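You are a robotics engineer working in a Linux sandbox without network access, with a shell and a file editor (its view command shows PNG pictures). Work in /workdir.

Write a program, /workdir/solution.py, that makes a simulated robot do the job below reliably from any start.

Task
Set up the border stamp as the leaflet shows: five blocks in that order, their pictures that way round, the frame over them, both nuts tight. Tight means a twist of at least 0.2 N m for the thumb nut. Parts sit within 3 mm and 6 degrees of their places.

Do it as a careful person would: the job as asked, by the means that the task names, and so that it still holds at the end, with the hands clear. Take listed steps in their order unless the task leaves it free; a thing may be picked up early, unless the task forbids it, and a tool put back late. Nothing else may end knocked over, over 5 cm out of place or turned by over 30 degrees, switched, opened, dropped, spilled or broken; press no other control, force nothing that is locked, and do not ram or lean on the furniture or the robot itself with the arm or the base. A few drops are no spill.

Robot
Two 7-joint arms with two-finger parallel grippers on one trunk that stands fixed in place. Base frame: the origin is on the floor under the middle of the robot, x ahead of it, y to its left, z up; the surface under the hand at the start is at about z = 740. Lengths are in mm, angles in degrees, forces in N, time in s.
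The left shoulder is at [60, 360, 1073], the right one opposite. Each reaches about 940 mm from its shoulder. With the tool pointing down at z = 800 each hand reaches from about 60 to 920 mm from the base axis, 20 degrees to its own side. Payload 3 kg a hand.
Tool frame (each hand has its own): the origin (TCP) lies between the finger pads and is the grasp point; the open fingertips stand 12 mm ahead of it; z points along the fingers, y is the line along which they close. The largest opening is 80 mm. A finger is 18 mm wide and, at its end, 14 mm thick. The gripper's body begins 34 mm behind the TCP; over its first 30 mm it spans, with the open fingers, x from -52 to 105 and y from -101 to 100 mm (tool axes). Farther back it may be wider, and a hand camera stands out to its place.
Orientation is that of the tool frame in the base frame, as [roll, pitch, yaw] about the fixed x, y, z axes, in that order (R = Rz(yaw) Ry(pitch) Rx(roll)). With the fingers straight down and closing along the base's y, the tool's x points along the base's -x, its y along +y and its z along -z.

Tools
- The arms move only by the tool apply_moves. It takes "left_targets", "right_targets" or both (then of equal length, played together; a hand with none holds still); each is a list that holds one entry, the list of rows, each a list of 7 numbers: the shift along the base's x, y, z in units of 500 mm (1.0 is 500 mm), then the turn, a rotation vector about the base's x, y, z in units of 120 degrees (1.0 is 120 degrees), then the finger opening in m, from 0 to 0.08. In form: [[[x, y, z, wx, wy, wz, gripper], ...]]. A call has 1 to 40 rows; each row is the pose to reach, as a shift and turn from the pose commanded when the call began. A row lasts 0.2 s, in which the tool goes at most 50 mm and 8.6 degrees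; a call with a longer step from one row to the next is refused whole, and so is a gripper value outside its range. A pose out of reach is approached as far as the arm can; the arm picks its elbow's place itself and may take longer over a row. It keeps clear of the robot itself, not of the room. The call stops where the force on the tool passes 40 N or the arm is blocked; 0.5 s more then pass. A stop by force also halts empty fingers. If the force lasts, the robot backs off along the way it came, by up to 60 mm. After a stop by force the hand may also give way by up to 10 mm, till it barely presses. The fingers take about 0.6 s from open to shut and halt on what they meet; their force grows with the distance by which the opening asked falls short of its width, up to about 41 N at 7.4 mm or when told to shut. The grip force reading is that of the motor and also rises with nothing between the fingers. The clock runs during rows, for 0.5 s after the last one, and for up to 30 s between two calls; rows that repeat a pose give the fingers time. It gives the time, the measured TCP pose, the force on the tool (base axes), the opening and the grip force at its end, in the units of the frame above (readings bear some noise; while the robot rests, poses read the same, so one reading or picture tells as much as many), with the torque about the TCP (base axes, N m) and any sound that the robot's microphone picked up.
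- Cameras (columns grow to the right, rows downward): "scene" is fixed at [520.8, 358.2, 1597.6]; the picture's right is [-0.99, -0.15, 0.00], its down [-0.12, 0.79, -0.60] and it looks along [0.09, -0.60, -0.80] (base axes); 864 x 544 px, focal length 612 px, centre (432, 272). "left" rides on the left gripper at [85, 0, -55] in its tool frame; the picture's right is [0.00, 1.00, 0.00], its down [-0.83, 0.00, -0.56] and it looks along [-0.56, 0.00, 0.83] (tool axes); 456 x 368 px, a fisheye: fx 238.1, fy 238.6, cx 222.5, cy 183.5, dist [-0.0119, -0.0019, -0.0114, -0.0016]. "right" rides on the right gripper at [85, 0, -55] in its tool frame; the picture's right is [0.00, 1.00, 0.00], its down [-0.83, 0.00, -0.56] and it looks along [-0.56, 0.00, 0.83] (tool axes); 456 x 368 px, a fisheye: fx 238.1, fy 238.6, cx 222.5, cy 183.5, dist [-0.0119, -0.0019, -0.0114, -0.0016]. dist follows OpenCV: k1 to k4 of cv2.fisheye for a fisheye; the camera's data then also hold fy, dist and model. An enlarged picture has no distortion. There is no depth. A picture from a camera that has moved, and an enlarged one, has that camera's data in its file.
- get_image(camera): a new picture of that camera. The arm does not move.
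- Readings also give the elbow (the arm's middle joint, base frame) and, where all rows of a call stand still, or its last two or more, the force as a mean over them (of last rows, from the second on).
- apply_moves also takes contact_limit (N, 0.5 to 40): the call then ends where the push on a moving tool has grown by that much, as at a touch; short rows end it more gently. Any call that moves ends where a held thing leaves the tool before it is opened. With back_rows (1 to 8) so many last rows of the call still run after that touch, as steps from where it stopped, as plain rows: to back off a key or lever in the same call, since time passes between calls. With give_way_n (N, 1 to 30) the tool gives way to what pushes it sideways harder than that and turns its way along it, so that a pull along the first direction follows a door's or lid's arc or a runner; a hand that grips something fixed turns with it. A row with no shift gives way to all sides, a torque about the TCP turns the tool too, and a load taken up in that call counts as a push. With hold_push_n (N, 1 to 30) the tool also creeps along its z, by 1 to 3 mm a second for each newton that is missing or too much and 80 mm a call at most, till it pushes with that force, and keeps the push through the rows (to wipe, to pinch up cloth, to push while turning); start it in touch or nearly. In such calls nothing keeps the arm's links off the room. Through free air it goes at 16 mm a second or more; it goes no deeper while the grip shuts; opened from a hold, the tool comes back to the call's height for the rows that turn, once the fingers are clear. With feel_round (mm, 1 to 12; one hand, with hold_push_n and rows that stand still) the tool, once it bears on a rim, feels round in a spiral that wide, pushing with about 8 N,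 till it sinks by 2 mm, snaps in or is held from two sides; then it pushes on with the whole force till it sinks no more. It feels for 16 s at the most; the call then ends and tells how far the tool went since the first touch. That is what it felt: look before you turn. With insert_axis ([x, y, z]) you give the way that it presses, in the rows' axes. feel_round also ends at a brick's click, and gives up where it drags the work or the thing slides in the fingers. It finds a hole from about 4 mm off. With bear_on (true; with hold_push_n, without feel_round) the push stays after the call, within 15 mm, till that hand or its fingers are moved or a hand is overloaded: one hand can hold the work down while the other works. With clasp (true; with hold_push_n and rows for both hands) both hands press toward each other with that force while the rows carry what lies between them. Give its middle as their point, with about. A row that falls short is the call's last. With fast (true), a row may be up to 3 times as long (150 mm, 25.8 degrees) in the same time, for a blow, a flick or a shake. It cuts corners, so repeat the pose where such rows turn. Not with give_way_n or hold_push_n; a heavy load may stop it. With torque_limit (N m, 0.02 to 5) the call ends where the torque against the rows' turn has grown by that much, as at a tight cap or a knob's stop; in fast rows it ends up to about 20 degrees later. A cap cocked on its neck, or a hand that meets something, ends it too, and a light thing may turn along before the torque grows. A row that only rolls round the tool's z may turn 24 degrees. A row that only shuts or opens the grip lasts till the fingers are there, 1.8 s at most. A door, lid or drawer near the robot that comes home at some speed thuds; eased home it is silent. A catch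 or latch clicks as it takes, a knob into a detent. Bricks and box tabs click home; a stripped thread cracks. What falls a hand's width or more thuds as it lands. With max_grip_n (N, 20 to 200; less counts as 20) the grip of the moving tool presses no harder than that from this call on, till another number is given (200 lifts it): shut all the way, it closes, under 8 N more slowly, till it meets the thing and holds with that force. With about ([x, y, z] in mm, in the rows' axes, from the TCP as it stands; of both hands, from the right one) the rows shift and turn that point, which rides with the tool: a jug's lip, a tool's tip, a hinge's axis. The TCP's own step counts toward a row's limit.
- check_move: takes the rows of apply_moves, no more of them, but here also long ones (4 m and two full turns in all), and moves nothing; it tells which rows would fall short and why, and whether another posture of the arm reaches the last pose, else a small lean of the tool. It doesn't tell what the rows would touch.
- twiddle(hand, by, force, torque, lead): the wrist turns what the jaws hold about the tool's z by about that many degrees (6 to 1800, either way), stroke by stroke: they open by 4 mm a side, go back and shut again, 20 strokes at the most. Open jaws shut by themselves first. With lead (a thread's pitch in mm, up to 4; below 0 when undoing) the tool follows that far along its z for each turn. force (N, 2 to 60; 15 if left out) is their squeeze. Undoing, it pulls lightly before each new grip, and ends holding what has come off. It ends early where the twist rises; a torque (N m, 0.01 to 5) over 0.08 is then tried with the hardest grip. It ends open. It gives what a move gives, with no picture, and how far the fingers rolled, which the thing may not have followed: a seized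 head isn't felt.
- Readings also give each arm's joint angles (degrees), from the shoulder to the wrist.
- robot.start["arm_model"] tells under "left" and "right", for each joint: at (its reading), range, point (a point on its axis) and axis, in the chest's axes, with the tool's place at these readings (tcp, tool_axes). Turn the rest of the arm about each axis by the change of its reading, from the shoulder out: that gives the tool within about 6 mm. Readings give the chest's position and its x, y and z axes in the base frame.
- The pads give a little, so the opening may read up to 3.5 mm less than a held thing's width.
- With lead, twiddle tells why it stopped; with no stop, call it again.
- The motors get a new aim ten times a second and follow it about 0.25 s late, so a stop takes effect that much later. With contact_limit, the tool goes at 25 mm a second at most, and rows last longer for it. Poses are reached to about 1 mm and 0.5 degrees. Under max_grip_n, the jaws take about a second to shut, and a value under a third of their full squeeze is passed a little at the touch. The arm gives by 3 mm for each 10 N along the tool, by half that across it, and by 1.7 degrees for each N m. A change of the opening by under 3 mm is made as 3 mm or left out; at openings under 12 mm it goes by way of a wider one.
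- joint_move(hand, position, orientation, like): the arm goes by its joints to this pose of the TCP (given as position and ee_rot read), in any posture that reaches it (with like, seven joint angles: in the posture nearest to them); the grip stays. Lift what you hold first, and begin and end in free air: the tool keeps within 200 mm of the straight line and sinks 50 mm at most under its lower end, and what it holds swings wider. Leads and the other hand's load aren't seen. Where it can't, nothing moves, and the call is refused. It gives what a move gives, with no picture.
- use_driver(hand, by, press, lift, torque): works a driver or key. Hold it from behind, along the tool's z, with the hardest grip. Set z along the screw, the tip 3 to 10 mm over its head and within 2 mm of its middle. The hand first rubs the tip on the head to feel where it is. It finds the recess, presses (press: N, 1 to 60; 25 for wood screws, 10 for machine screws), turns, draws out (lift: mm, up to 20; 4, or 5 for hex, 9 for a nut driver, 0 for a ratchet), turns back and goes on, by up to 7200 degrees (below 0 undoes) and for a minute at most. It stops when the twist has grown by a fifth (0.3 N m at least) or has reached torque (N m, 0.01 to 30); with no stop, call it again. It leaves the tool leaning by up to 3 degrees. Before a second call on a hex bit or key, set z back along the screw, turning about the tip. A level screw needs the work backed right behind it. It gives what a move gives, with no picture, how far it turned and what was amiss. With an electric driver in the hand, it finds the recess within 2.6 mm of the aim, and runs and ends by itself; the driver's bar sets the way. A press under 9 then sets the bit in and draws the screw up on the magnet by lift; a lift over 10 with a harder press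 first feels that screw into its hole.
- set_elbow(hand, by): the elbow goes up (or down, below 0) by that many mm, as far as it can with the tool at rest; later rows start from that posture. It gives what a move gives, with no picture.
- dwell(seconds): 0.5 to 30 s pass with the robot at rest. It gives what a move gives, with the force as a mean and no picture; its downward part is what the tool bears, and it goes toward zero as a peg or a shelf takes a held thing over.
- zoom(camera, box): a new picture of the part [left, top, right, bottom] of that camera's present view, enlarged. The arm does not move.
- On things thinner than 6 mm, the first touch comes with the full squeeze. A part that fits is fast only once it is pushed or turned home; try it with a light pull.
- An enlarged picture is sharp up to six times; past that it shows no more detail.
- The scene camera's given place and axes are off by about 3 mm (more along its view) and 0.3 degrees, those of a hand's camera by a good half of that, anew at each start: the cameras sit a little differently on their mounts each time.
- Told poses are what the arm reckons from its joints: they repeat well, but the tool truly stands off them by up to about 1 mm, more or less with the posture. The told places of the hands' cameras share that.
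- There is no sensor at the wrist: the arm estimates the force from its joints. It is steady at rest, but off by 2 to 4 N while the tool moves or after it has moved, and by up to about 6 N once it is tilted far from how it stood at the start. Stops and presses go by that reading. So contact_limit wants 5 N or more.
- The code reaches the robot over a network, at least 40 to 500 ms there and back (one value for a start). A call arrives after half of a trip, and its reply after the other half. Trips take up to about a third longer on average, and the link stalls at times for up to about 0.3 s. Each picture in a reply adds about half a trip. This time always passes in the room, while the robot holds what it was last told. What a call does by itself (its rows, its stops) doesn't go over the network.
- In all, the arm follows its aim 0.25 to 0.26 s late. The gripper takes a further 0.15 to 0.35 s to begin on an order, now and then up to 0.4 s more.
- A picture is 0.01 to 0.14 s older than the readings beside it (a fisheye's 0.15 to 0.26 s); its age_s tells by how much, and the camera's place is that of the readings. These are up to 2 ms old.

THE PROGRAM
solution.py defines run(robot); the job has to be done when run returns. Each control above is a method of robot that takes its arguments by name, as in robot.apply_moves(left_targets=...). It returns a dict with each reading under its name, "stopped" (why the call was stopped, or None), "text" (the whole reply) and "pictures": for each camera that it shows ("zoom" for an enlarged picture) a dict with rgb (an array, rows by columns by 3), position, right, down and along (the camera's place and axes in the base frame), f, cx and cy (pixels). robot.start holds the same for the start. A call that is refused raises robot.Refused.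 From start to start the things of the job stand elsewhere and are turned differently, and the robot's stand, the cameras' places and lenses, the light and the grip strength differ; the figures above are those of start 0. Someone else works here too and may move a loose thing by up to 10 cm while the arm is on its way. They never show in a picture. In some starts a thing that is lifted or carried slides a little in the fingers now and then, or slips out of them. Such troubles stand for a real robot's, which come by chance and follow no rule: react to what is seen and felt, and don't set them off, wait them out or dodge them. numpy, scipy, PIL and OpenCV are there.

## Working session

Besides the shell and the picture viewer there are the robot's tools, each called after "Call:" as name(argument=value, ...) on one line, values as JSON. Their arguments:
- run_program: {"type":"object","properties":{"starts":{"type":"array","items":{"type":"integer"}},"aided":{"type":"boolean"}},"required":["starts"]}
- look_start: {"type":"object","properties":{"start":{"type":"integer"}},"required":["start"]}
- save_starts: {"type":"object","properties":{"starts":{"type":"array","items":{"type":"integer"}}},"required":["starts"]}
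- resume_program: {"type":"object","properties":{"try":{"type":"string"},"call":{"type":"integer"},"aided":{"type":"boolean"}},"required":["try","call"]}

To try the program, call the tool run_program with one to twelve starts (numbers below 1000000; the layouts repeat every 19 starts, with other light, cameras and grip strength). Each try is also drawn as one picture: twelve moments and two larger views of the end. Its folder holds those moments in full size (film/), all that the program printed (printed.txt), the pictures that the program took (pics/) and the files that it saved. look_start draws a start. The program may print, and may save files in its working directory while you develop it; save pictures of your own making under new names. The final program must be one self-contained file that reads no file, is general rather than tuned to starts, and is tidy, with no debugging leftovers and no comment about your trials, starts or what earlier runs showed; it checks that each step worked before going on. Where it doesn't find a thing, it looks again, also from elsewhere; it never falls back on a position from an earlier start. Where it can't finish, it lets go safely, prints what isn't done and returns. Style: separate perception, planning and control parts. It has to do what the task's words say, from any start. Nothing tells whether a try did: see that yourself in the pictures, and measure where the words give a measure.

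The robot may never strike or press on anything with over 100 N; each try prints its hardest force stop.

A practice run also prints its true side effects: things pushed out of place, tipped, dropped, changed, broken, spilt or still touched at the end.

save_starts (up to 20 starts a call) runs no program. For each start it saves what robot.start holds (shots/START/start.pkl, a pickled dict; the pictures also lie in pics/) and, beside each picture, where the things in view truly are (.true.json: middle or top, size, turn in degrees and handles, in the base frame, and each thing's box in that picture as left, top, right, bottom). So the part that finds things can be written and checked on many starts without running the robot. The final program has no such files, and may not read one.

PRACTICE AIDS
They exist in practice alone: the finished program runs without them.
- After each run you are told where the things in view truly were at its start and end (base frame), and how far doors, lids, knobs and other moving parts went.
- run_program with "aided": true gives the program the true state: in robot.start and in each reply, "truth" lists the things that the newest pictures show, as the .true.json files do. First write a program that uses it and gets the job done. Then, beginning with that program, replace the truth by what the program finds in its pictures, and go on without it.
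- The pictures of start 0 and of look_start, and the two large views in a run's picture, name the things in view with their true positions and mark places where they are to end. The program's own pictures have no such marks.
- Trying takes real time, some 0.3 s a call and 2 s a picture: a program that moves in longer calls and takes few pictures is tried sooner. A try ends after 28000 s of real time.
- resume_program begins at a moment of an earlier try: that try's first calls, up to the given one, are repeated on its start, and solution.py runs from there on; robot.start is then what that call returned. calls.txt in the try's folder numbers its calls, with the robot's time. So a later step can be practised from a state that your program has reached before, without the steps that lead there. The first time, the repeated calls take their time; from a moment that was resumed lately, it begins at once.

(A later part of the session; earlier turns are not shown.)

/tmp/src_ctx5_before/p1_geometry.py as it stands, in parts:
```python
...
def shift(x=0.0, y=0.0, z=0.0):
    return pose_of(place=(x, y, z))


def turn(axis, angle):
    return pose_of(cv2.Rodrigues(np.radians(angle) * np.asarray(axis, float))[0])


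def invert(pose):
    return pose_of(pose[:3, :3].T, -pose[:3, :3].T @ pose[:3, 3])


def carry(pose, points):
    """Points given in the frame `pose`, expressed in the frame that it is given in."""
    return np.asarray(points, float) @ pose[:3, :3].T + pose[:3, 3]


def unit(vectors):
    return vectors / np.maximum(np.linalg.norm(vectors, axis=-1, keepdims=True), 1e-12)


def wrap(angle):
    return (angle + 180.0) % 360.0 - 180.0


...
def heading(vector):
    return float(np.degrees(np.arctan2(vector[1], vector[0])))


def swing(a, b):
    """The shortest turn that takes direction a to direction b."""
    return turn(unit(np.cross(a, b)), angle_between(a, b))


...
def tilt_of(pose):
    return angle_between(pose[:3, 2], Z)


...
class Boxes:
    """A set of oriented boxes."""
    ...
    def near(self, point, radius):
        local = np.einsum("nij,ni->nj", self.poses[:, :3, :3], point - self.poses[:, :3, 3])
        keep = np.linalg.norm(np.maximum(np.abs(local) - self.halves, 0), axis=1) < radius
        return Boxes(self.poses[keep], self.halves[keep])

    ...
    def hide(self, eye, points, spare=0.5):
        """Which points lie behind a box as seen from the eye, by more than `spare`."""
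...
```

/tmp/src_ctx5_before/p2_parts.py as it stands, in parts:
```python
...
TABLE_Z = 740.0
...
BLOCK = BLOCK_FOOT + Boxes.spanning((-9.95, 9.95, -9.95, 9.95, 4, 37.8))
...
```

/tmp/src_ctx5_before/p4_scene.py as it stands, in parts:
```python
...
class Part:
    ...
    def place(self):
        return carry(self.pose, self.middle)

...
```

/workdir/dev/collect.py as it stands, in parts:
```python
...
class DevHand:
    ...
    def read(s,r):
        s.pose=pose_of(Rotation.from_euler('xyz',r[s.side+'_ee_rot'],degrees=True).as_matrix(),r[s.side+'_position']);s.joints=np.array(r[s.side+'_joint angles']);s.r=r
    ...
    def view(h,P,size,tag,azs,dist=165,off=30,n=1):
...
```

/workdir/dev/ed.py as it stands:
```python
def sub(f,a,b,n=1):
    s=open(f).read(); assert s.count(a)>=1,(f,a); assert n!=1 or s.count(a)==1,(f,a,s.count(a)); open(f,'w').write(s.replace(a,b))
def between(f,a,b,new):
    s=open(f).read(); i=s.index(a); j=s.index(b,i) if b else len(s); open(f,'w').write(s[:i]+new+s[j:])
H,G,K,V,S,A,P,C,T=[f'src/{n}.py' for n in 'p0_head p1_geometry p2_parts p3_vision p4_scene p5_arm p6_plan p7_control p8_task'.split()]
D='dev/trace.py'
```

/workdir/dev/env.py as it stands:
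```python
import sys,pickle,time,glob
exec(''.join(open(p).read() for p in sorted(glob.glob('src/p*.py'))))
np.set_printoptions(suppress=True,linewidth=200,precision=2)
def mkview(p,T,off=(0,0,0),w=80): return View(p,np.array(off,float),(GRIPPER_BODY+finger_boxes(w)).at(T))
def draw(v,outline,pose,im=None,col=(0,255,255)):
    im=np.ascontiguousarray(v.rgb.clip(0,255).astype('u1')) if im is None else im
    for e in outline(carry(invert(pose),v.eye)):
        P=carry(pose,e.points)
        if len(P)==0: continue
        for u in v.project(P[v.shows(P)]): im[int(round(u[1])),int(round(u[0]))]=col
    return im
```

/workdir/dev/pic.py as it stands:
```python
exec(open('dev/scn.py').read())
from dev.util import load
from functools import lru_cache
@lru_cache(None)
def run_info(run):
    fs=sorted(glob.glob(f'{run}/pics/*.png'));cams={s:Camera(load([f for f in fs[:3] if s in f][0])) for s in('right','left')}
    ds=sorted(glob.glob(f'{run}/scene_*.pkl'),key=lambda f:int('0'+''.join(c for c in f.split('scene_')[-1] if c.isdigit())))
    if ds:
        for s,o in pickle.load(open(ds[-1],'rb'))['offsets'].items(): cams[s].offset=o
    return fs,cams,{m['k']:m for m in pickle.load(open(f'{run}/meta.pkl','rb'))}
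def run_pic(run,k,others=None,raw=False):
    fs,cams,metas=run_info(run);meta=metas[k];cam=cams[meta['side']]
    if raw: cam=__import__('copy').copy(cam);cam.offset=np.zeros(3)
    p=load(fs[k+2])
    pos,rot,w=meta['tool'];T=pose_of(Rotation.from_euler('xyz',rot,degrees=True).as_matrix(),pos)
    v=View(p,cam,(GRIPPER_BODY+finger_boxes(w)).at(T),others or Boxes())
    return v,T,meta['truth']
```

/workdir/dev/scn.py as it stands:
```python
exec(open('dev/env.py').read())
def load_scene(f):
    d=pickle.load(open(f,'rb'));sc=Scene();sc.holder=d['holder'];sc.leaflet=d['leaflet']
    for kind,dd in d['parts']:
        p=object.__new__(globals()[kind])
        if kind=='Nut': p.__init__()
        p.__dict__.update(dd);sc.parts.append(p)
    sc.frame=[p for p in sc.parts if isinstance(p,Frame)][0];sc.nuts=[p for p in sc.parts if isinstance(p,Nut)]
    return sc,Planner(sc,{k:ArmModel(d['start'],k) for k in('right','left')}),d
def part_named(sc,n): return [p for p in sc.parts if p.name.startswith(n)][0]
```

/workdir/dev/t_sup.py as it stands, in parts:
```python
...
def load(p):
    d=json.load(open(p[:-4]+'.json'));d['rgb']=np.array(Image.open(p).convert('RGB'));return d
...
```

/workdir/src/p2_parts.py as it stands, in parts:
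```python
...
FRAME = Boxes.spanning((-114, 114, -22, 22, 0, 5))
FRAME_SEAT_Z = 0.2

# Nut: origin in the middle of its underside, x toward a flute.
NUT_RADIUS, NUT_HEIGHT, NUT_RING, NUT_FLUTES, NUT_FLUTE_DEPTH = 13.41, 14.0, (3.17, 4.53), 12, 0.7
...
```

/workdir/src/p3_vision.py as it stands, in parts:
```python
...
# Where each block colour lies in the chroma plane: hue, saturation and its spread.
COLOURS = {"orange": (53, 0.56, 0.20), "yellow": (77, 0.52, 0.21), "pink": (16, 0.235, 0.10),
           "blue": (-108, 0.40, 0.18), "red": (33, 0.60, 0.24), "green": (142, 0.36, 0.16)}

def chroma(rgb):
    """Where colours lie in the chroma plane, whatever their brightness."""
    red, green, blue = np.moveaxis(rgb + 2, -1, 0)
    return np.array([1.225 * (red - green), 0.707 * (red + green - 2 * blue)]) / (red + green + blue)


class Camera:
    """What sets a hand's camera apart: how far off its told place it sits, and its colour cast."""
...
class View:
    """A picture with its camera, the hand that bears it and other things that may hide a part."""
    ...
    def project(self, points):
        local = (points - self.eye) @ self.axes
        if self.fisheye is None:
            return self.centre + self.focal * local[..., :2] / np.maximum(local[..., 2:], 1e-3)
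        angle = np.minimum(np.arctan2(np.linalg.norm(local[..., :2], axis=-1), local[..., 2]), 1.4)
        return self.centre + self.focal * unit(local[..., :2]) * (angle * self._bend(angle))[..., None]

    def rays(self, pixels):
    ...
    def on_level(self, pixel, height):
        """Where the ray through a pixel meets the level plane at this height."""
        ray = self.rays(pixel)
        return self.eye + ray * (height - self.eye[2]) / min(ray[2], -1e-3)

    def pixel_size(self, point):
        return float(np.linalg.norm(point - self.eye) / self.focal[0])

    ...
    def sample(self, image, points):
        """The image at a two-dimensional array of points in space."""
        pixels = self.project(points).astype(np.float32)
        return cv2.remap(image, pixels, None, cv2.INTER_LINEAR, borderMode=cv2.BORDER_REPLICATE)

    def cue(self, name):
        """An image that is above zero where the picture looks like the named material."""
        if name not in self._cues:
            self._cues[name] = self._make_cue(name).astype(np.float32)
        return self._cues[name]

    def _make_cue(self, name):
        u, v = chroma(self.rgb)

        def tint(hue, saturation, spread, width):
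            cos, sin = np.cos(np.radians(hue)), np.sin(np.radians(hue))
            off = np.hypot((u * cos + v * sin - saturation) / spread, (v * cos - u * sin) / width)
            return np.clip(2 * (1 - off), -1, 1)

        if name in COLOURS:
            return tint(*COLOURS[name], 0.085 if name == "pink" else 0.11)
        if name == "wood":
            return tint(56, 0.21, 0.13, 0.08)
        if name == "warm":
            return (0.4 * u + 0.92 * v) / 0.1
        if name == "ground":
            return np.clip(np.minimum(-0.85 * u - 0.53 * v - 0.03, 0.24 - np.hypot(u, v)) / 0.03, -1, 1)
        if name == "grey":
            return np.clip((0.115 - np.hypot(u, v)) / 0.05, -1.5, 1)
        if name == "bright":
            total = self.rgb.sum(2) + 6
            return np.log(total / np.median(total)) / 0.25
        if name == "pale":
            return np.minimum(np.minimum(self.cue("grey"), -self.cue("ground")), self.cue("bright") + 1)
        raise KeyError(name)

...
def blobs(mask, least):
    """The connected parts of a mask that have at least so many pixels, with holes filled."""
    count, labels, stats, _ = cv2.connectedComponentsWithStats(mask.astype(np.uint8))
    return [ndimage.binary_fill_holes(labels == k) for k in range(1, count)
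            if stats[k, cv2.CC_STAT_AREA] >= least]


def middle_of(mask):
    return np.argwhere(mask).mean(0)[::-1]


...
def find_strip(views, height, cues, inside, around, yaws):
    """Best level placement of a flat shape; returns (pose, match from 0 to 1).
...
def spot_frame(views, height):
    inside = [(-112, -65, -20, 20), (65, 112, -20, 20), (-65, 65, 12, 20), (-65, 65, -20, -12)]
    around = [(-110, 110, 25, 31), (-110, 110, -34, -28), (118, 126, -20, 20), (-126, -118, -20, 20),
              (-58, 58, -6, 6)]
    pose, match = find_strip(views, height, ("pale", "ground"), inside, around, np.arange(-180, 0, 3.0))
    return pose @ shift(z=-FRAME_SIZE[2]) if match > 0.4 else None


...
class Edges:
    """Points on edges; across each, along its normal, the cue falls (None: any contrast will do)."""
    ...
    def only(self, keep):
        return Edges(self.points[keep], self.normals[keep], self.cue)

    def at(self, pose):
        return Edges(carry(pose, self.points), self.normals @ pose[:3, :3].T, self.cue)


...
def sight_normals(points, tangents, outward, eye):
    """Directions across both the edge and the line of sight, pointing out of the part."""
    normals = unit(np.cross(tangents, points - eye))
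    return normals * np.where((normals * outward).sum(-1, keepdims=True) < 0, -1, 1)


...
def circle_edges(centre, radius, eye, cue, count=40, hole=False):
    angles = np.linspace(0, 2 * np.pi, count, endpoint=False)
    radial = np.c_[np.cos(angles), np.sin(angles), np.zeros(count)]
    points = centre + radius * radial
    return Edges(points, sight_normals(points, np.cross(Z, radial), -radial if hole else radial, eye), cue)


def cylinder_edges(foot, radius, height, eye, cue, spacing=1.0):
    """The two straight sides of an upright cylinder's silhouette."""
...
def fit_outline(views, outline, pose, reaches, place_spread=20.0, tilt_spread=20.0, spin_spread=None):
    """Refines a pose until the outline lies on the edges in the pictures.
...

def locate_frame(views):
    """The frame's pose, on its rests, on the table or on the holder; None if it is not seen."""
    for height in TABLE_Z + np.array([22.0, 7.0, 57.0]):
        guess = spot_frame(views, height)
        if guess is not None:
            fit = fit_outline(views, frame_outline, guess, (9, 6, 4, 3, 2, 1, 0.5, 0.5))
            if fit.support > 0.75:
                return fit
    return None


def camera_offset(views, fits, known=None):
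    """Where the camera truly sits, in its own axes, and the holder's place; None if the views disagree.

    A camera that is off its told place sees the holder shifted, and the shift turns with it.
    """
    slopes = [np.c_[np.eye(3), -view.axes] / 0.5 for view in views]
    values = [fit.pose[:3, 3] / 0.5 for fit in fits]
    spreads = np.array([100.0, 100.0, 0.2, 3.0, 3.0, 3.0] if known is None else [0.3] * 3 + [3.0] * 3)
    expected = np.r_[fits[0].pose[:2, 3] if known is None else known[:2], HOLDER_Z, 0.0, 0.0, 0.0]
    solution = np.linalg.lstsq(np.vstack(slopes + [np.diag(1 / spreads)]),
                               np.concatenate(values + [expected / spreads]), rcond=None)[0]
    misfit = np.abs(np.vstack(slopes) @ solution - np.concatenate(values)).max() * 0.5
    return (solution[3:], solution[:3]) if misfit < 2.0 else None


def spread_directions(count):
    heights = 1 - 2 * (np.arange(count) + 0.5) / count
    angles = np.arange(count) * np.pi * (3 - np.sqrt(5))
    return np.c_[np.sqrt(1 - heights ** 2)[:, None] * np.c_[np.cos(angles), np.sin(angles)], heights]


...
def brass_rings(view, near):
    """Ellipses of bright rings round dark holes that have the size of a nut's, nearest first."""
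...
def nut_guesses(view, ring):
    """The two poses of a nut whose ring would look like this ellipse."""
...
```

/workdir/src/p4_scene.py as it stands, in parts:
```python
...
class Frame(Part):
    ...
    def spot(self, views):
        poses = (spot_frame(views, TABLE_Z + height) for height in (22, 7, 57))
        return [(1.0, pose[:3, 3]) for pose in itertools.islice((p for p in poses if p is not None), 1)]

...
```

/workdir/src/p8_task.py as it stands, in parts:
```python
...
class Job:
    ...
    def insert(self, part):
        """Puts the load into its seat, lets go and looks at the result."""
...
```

```bash
cd /workdir && cat > /tmp/e.py <<'E'
exec(open('dev/ed.py').read())
between(K,'# Nut: origin','# Leaflet:','''# Nut: a fluted wheel on a brass boss; origin in the middle of the boss's end, x toward a flute.
NUT_RADIUS, NUT_HEIGHT, NUT_RING, NUT_FLUTES, NUT_FLUTE_DEPTH = 13.41, 14.0, (3.17, 4.53), 12, 0.7
BOSS_RADIUS, BOSS_HEIGHT = 7.5, 4.0
NUT_WHEEL = Boxes([shift(z=9) @ turn(Z, angle) for angle in range(0, 180, 30)], [(12.9, 3.45, 5)] * 6)
NUT = NUT_WHEEL + Boxes([shift(z=2) @ turn(Z, angle) for angle in (0, 45)], [(5.3, 5.3, 2)] * 2)

''')
between(V,'def nut_ring_outline','def leaflet_outline','''def nut_brass_outline(eye):
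    """The ring in a nut's top or the hole in its boss, and the boss where the wheel does not hide it."""
    rise = unit(eye - NUT_HEIGHT / 2 * Z)[2]
    edges = cylinder_edges(-0.5 * Z, BOSS_RADIUS, BOSS_HEIGHT + 1, eye, "warm", 0.5) if abs(rise) < 0.8 else []
    for height, outward in ((0.0, -Z), (BOSS_HEIGHT, Z)):
        rim = circle_edges(height * Z, BOSS_RADIUS, eye, "warm", 60)
        radial, sight = unit(rim.points - height * Z), eye - rim.points
        rim.normals = sight_normals(rim.points, np.cross(Z, radial), radial + outward, eye)
        edges.append(rim.only(((radial * sight).sum(1) > 0) != (sight @ outward > 0)))
    edges = [part.only(~NUT_WHEEL.hide(eye, part.points)) for part in edges]
    if abs(rise) > 0.25:
        edges.append(circle_edges((rise > 0) * NUT_HEIGHT * Z, NUT_RING[0], eye, "bright", 40, hole=True))
    if rise > 0.25:
        edges.append(circle_edges(NUT_HEIGHT * Z, NUT_RING[1], eye, "bright", 60))
    return edges


def nut_outline(eye):
    """The brass, the wheel's fluted rims as far as they show, and its sides."""
    angles, pitch = np.linspace(0, 360, 120, endpoint=False), 360 / NUT_FLUTES
    off_flute = wrap(angles * NUT_FLUTES) / NUT_FLUTES / (0.277 * pitch)
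    radii = NUT_RADIUS - NUT_FLUTE_DEPTH * np.maximum(1 - off_flute ** 2, 0)
    rim = radii[:, None] * np.c_[np.cos(np.radians(angles)), np.sin(np.radians(angles)), 0 * angles]
    tangents = np.roll(rim, -1, axis=0) - np.roll(rim, 1, axis=0)
    edges = nut_brass_outline(eye)
    for height, outward in ((BOSS_HEIGHT, -1), (NUT_HEIGHT, 1)):
        points = rim + height * Z
        seen = ((eye[2] - height) * outward > 0) | ((unit(rim) * unit(eye - points)).sum(1) > 0.25)
        normals = sight_normals(points, tangents, unit(rim) + 0.01 * outward * Z, eye)
        edges.append(Edges(points, normals, None).only(seen))
    if abs(unit(eye)[2]) < 0.7:
        edges += cylinder_edges(BOSS_HEIGHT * Z, NUT_RADIUS - 0.15, NUT_HEIGHT - BOSS_HEIGHT, eye, None, 0.5)
    return edges


''')
between(V,'def refine_nut','\n\n# =====','''def boss_guesses(view, near):
    """Poses of a nut, in all attitudes, whose boss would be the patch of brass nearest to a place."""
    size = view.pixel_size(near)
    mask = ndimage.binary_opening(view.cue("warm") > 2, iterations=max(1, int(0.4 / size)))
    patches = [patch for patch in blobs(mask, 20 / size ** 2) if patch.sum() * size ** 2 < 260]
    for patch in sorted(patches, key=lambda patch: np.linalg.norm(middle_of(patch) - view.project(near)))[:1]:
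        boss, ray = view.on_level(middle_of(patch), near[2]), view.rays(middle_of(patch))
        yield from (shift(*boss) @ swing(Z, axis) @ shift(z=-BOSS_HEIGHT / 2)
                    for axis in spread_directions(60) if axis @ ray > -0.4)


def refine_nut(views, pose, place_spread=20.0, tilt_spread=20.0):
    """Fits the brass first, and then the whole outline at each turn of the flutes."""
    spreads = place_spread, tilt_spread, 20.0
    pose = fit_outline(views, nut_brass_outline, pose, (3, 2, 1, 0.5), *spreads).pose
    return max((fit_outline(views, nut_outline, pose @ turn(Z, spin), (1.5, 1, 0.7, 0.5, 0.4), *spreads)
                for spin in np.arange(4) * 90 / NUT_FLUTES), key=lambda fit: fit.support)


def locate_nut(views, near):
    """The nut's pose in any attitude; None if it is not seen."""
    fits = [refine_nut(views, guess) for view in views
            for ring in brass_rings(view, near)[:1] for guess in nut_guesses(view, ring)]
    if not any(fit.support > 0.8 for fit in fits):
        rough = [fit_outline(views, nut_outline, guess, (4, 3, 2, 1)) for guess in boss_guesses(views[-1], near)]
        fits += [refine_nut(views, fit.pose) for fit in sorted(rough, key=lambda fit: -fit.support)[:4]]
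    return max((fit for fit in fits if fit.support > 0.6), key=lambda fit: fit.support, default=None)
''')
E
python3 /tmp/e.py; cat > /tmp/t.py <<'E'
import sys;sys.path.insert(0,'.')
exec(open('dev/pic.py').read())
ims=[]
for k in (26,27,40,41):
    v,T,tr=run_pic('runs/021_start1',k)
    t=min([t for t in tr if 'nut' in t['name']],key=lambda t:np.linalg.norm(v.project(np.array(t['centre']))-228));t0=time.time()
    f=locate_nut([v],np.array(t['centre'])+[3,-2,5])
    print(k,t['centre'],t['tilt'],None if f is None else (round(f.support,2),(carry(f.pose,7*Z)-t['centre']).round(1),round(tilt_of(f.pose))),round(time.time()-t0,1))
    im=v.rgb.astype('u1') if f is None else draw(v,nut_outline,f.pose)
    c=v.project(np.array(t['centre'])).astype(int);ims.append(cv2.resize(im[c[1]-110:c[1]+110,c[0]-110:c[0]+110],None,fx=2,fy=2))
    if k==41: print('wall',[v.on_level(np.array(p),740).round() for p in((5,210),(450,283))])
cv2.imwrite('/tmp/m.png',np.hstack(ims)[...,::-1])
E
python3 /tmp/t.py
```

```text
26 [572.0, -422.0, 751.0] 42 (0.92, array([-0.2, -0. ,  0.2]), 41) 1.3
27 [572.0, -423.0, 806.0] 41 (0.96, array([ 8.7, -0.3, -5.8]), 136) 1.3
40 [575.0, -725.0, 753.0] 90 (0.94, array([-0.6,  0.6,  1.3]), 90) 1.3
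41 [575.0, -725.0, 753.0] 90 (0.99, array([-1.4,  1.3,  1.6]), 90) 1.2
wall [array([ 538., -746.,  740.]), array([ 632., -746.,  740.])]
```

View /tmp/m.png

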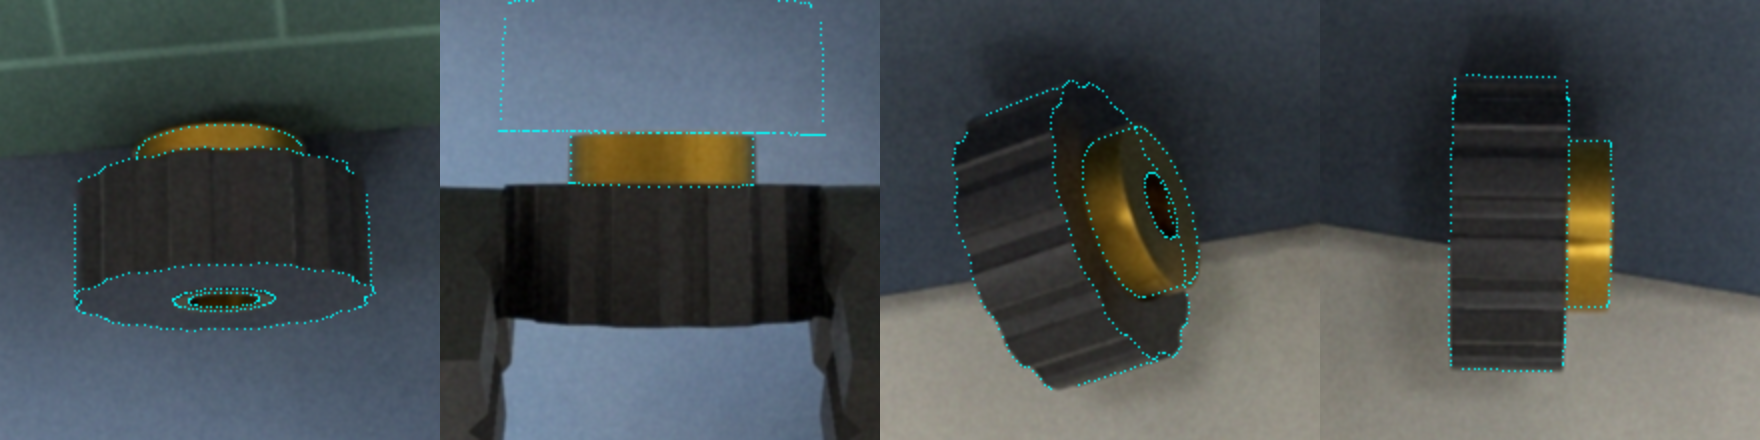

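```bash
cd /workdir && cat > /tmp/e.py <<'E'
exec(open('dev/ed.py').read())
sub(V,'''def refine_nut(''','''def wheel_covers_ground(view, pose):
    """Whether the picture shows something other than the ground where a nut's wheel would be."""
    angles = np.linspace(0, 2 * np.pi, 24, endpoint=False)
    inside = carry(pose, np.c_[10 * np.cos(angles), 10 * np.sin(angles), np.full(24, 9.0)])
    return np.mean(view.sample(view.cue("ground"), inside[None]) < 0.5) > 0.6


def refine_nut(''')
sub(V,'''        rough = [fit_outline(views, nut_outline, guess, (4, 3, 2, 1)) for guess in boss_guesses(views[-1], near)]
''','''        rough = [fit_outline(views, nut_outline, guess, (4, 3, 2, 1)) for guess in boss_guesses(views[-1], near)
                 if wheel_covers_ground(views[-1], guess)]
''')
sub(V,'''    return max((fit for fit in fits if fit.support > 0.6), key=lambda fit: fit.support, default=None)''',
'''    return max((fit for fit in fits if fit.support > 0.6 and wheel_covers_ground(views[-1], fit.pose)),
               key=lambda fit: fit.support, default=None)''')
E
python3 /tmp/e.py; python3 /tmp/t.py; cat > /tmp/t2.py <<'E'
exec(open('dev/env.py').read())
import json
ims=[]
for s in (1,4,12,16,7,9):
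    st=pickle.load(open(f'shots/{s}/start.pkl','rb'));p=st['pictures']['scene'];v=View(p,Camera(st['pictures']['right']))
    tr=json.load(open(glob.glob(f'shots/{s}/pics/*scene.true.json')[0]));tr=tr if isinstance(tr,list) else tr['things']
    h=[t for t in tr if 'holder' in t['name']][0]['centre'];Hh=shift(h[0],h[1],740)@turn(Z,-90)
    im=p['rgb'].copy()
    for a,b in (((597,-400,0),(597,500,0)),((-700,400,0),(597,400,0)),((-700,-350,0),(597,-350,0))):
        for u in v.project(carry(Hh,np.linspace(a,b,40))): cv2.circle(im,tuple(int(c) for c in u),2,(255,0,0),-1)
    ims.append(cv2.resize(im,None,fx=.7,fy=.7));print(s,h)
cv2.imwrite('/tmp/m.png',np.vstack([np.hstack(ims[:3]),np.hstack(ims[3:])])[...,::-1])
E
python3 /tmp/t2.py
```

```text
26 [572.0, -422.0, 751.0] 42 (0.94, array([ 0.1, -0.1,  0.6]), 42) 0.6
27 [572.0, -423.0, 806.0] 41 (0.97, array([-1.1,  0. , -1. ]), 42) 0.5
40 [575.0, -725.0, 753.0] 90 (0.94, array([-0.6,  0.6,  1.3]), 90) 1.0
41 [575.0, -725.0, 753.0] 90 (0.99, array([-1.4,  1.3,  1.6]), 90) 0.8
wall [array([ 538., -746.,  740.]), array([ 632., -746.,  740.])]
1 [698.0, -149.0, 779.0]
4 [648.0, -199.0, 779.0]
12 [648.0, -249.0, 779.0]
16 [698.0, -199.0, 779.0]
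7 [648.0, -149.0, 779.0]
9 [648.0, -149.0, 779.0]
```

View /tmp/m.png

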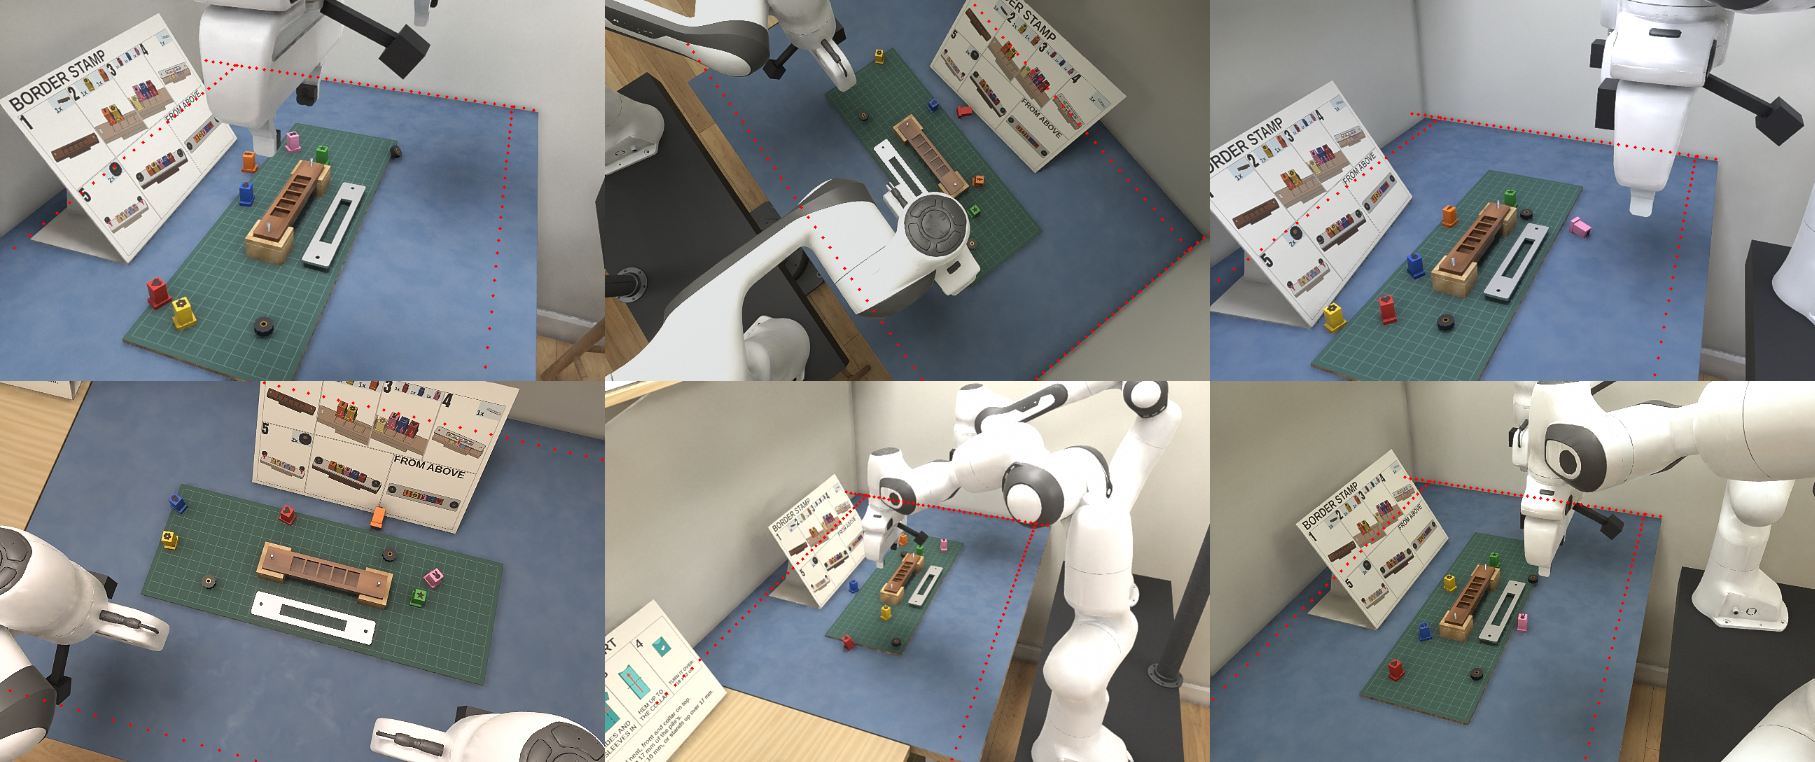

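```bash
cd /workdir && cat > /tmp/t.py <<'E'
import sys,re;sys.path.insert(0,'.')
exec(open('dev/pic.py').read())
res={c:[] for c in COLOURS}
for run in sorted(glob.glob('runs/021_*')):
    seen={}
    for l in open(run+'/out.txt'):
        m=re.match(r'\[\d+ p(\d+) t\d+\]  see (\w+) block \d .*\[(.*?)\] err.*tilt(\d+)/',l)
        if m and seen.setdefault(m[2],0)<3 and int(m[4])<3:
            seen[m[2]]+=1;v,T,tr=run_pic(run,int(m[1]));t=[t for t in tr if t['name'].startswith(m[2])]
            if not t: continue
            t=t[0];P=shift(*t['centre'])@turn(Z,t['yaw'])@shift(z=-19.6);eye=carry(invert(P),v.eye)
            faces=[[(x,y,37.8) for x in(-8.3,8.3) for y in(-8,-4,0,4,8)]]
            for ax,sg in itertools.product((0,1),(-1,1)):
                if unit(eye)[ax]*sg>0.12: faces.append([np.r_[np.roll([10*sg,a],ax),z] for a in(-6,0,6) for z in(14,22,30)])
            for f in faces:
                c=np.median(v.sample(v.rgb,carry(P,f)[None])[0],axis=0);u,w=chroma(c);res[m[2]].append((np.degrees(np.arctan2(w,u)),np.hypot(u,w),c.sum()))
for c,r in res.items():
    r=np.array(r);print(c,COLOURS[c],len(r),'hue',np.percentile(r[:,0],(1,10,50,90,99)).round(),'sat',np.percentile(r[:,1],(1,10,50,90,99)))
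E
python3 /tmp/t.py; cat > dev/t_nuts.py <<'E'
import sys,re;sys.path.insert(0,'.')
exec(open('dev/pic.py').read())
E=[];S=[];bad=[];t0=time.time()
for run in sorted(glob.glob('runs/021_*')):
    ks=[int(m[1]) for l in open(run+'/out.txt') for m in [re.match(r'\[\d+ p(\d+) t\d+\]  see .*nut \d .*err',l)] if m]
    for k in ks[::3]:
        v,T,tr=run_pic(run,k)
        ts=[t for t in tr if 'nut' in t['name']]
        if not ts: continue
        t=min(ts,key=lambda t:np.linalg.norm(v.project(np.array(t['centre']))-228))
        f=locate_nut([v],np.array(t['centre'])+[3,-2,5])
        if f is None: bad.append((run,k));continue
        e=carry(f.pose,7*Z)-t['centre'];E.append(np.r_[e,tilt_of(f.pose)-t['tilt']]);S.append(f.support)
        if np.abs(e).max()>3 or abs(E[-1][3])>8: bad.append((run,k,E[-1].round(1),f.support))
E=np.array(E);print(len(E),np.median(E,0),E.std(0),np.percentile(S,(0,10,50)),bad,time.time()-t0)
E
python3 dev/t_nuts.py
```

```text
orange (53, 0.56, 0.2) 70 hue [-115.   48.   53.   54.   58.] sat [0.14 0.35 0.57 0.68 0.7 ]
yellow (77, 0.52, 0.21) 59 hue [63. 74. 76. 78. 92.] sat [0.21 0.35 0.48 0.58 0.59]
pink (16, 0.235, 0.1) 58 hue [ 6.  9. 13. 18. 26.] sat [0.1  0.17 0.2  0.23 0.24]
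blue (-108, 0.4, 0.18) 61 hue [-110. -110. -107. -104.  -99.] sat [0.21 0.29 0.39 0.46 0.49]
red (33, 0.6, 0.24) 61 hue [-3. 32. 34. 35. 40.] sat [0.05 0.27 0.57 0.67 0.72]
green (142, 0.36, 0.16) 29 hue [138. 139. 142. 145. 147.] sat [0.24 0.26 0.36 0.41 0.42]
104 [ 0.19 -0.11  0.2   0.42] [0.64 0.75 0.53 0.41] [0.87 0.92 0.98] [('runs/021_start4', 126, array([-0.3,  2.4,  4. ,  3.1]), 0.9372549019607843)] 22.675235509872437
```

```bash
cd /workdir && cat > /tmp/e.py <<'E'
exec(open('dev/ed.py').read())
between(V,'COLOURS = {','\n\n\ndef chroma','''COLOURS = {"orange": (53, 0.56, 0.20), "yellow": (76, 0.49, 0.21), "pink": (13, 0.21, 0.10),
           "blue": (-107, 0.40, 0.18), "red": (34, 0.58, 0.24), "green": (142, 0.36, 0.16)}''')
sub(V,'''        raise KeyError(name)''','''        if name == "not pale":
            return -self.cue("pale")
        raise KeyError(name)''')
sub(V,'find_strip(views, height, ("pale", "ground"), inside','find_strip(views, height, ("pale", "not pale"), inside')
between(V,'def locate_frame','def camera_offset','''def locate_frame(views):
    """The frame's pose, on its rests, on the table or on the holder; None if it is not seen."""
    best = None
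    for height in TABLE_Z + np.array(FRAME_LEVELS):
        guess = spot_frame(views, height)
        if guess is not None:
            fit = fit_outline(views, frame_outline, guess, (9, 6, 4, 3, 2, 1, 0.5, 0.5))
            best = fit if fit.support > (0.7 if best is None else best.support) else best
            if fit.support > 0.9:
                break
    return best


''')
sub(S,'for height in (22, 7, 57))','for height in FRAME_LEVELS)')
sub(K,'FRAME_SEAT_Z = 0.2\n','FRAME_SEAT_Z = 0.2\nFRAME_LEVELS = (22.0, 7.0, 57.0)  # of its top over the table: on its rests, on the table and on the holder\n')
E
python3 /tmp/e.py; cat > dev/t_frames.py <<'E'
import sys,re;sys.path.insert(0,'.')
exec(open('dev/pic.py').read())
t0=time.time()
for run in sorted(glob.glob('runs/021_*')):
    ks=[int(m[1]) for l in open(run+'/out.txt') for m in [re.match(r'\[\d+ p(\d+) t\d+\]  see frame \d .*err',l)] if m]
    out=[]
    for k in ks[:1]+ks[2:3]+ks[-3:]:
        v,T,tr=run_pic(run,k)
        t=[t for t in tr if 'frame' in t['name']][0]
        oth=Boxes()
        for b in tr:
            if 'block' in b['name']: oth+=BLOCK.at(shift(*b['centre'])@turn(Z,b['yaw'])@shift(z=-19.6))
            if 'nut' in b['name']: oth+=NUT.at(shift(*b['centre'])@shift(z=-7))
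        v.blind=v.hand+oth
        f=locate_frame([v])
        out.append(f"p{k} z{t['centre'][2]:.0f} "+('NONE' if f is None else f"{f.support:.2f} {np.abs(carry(f.pose,2.5*Z)-t['centre']).max():.1f}"))
    print(run[9:],' | '.join(out))
print(time.time()-t0)
E
python3 dev/t_frames.py
```

```text
start1 p16 z759 1.00 1.0 | p16 z759 1.00 1.0 | p23 z759 1.00 1.1
start10 p18 z759 1.00 0.8 | p100 z743 1.00 1.0 | p101 z743 1.00 1.1 | p106 z795 0.88 1.6 | p107 z795 0.90 1.7
start12 p16 z759 1.00 1.5 | p16 z759 1.00 1.5 | p24 z759 1.00 0.6
start13 p15 z759 1.00 1.1 | p80 z743 1.00 1.2 | p87 z795 0.90 1.1 | p126 z795 0.99 1.6 | p132 z795 0.93 2.2
start14 p15 z759 1.00 0.7 | p78 z743 1.00 0.9 | p85 z795 0.93 1.8 | p122 z795 0.90 0.9 | p128 z795 0.94 1.4
start15 p16 z759 1.00 0.8 | p16 z759 1.00 0.8 | p23 z759 0.99 0.8
start16 p16 z759 1.00 0.4 | p30 z743 1.00 0.3 | p75 z743 1.00 0.6 | p80 z795 0.98 0.5 | p81 z795 0.94 0.8
start17 p15 z759 1.00 1.2 | p82 z743 1.00 1.6 | p83 z743 1.00 1.4 | p88 z795 0.95 1.3 | p89 z795 0.90 1.0
start18 p26 z759 1.00 0.5 | p91 z743 1.00 1.2 | p98 z795 0.91 1.0 | p147 z795 1.00 1.4 | p153 z795 0.94 1.9
start4 p15 z759 1.00 0.8 | p60 z743 1.00 0.8 | p90 z795 0.90 4.5 | p144 z795 0.89 1.2 | p150 z795 NONE
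start5 p17 z759 1.00 1.3 | p63 z743 1.00 1.1 | p70 z795 0.92 1.4 | p108 z795 1.00 0.7 | p114 z795 NONE
start7 
141.2735059261322
```

```bash
cd /workdir && cat > /tmp/t.py <<'E'
import sys,re;sys.path.insert(0,'.')
exec(open('dev/pic.py').read())
_fs=find_strip
def find_strip(*a):
    r=_fs(*a);print('  strip',a[1],round(r[1],2),r[0][:3,3],heading(r[0][:3,0]));return r
ims=[]
for run,k in (('4',150),('5',114),('4',90)):
    v,T,tr=run_pic('runs/021_start'+run,k);print([t['centre'] for t in tr if 'frame' in t['name']])
    f=locate_frame([v])
    ims.append(np.vstack([v.rgb.astype('u1') if f is None else draw(v,frame_outline,f.pose),np.repeat(((v.cue('pale')+1)*127).clip(0,255).astype('u1')[...,None],3,2)]))
cv2.imwrite('/tmp/m.png',np.hstack(ims)[...,::-1])
E
python3 /tmp/t.py
```

```text
[[649.0, -205.0, 795.0]]
  strip 762.0 0.33 [ 664. -195.  762.] -96.00000000000001
  strip 747.0 0.33 [ 673. -189.  747.] -93.0
  strip 797.0 0.39 [ 649. -207.  797.] -93.0
[[648.0, -151.0, 795.0]]
  strip 762.0 0.34 [ 664. -138.  762.] -87.0
  strip 747.0 0.36 [ 673. -105.  747.] -87.0
  strip 797.0 0.39 [727. -93. 797.] -18.0
[[649.0, -199.0, 795.0]]
  strip 762.0 0.4 [ 667. -222.  762.] -84.0
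  strip 747.0 0.39 [ 676. -246.  747.] -87.0
  strip 797.0 0.8 [ 646. -201.  797.] -90.0
```

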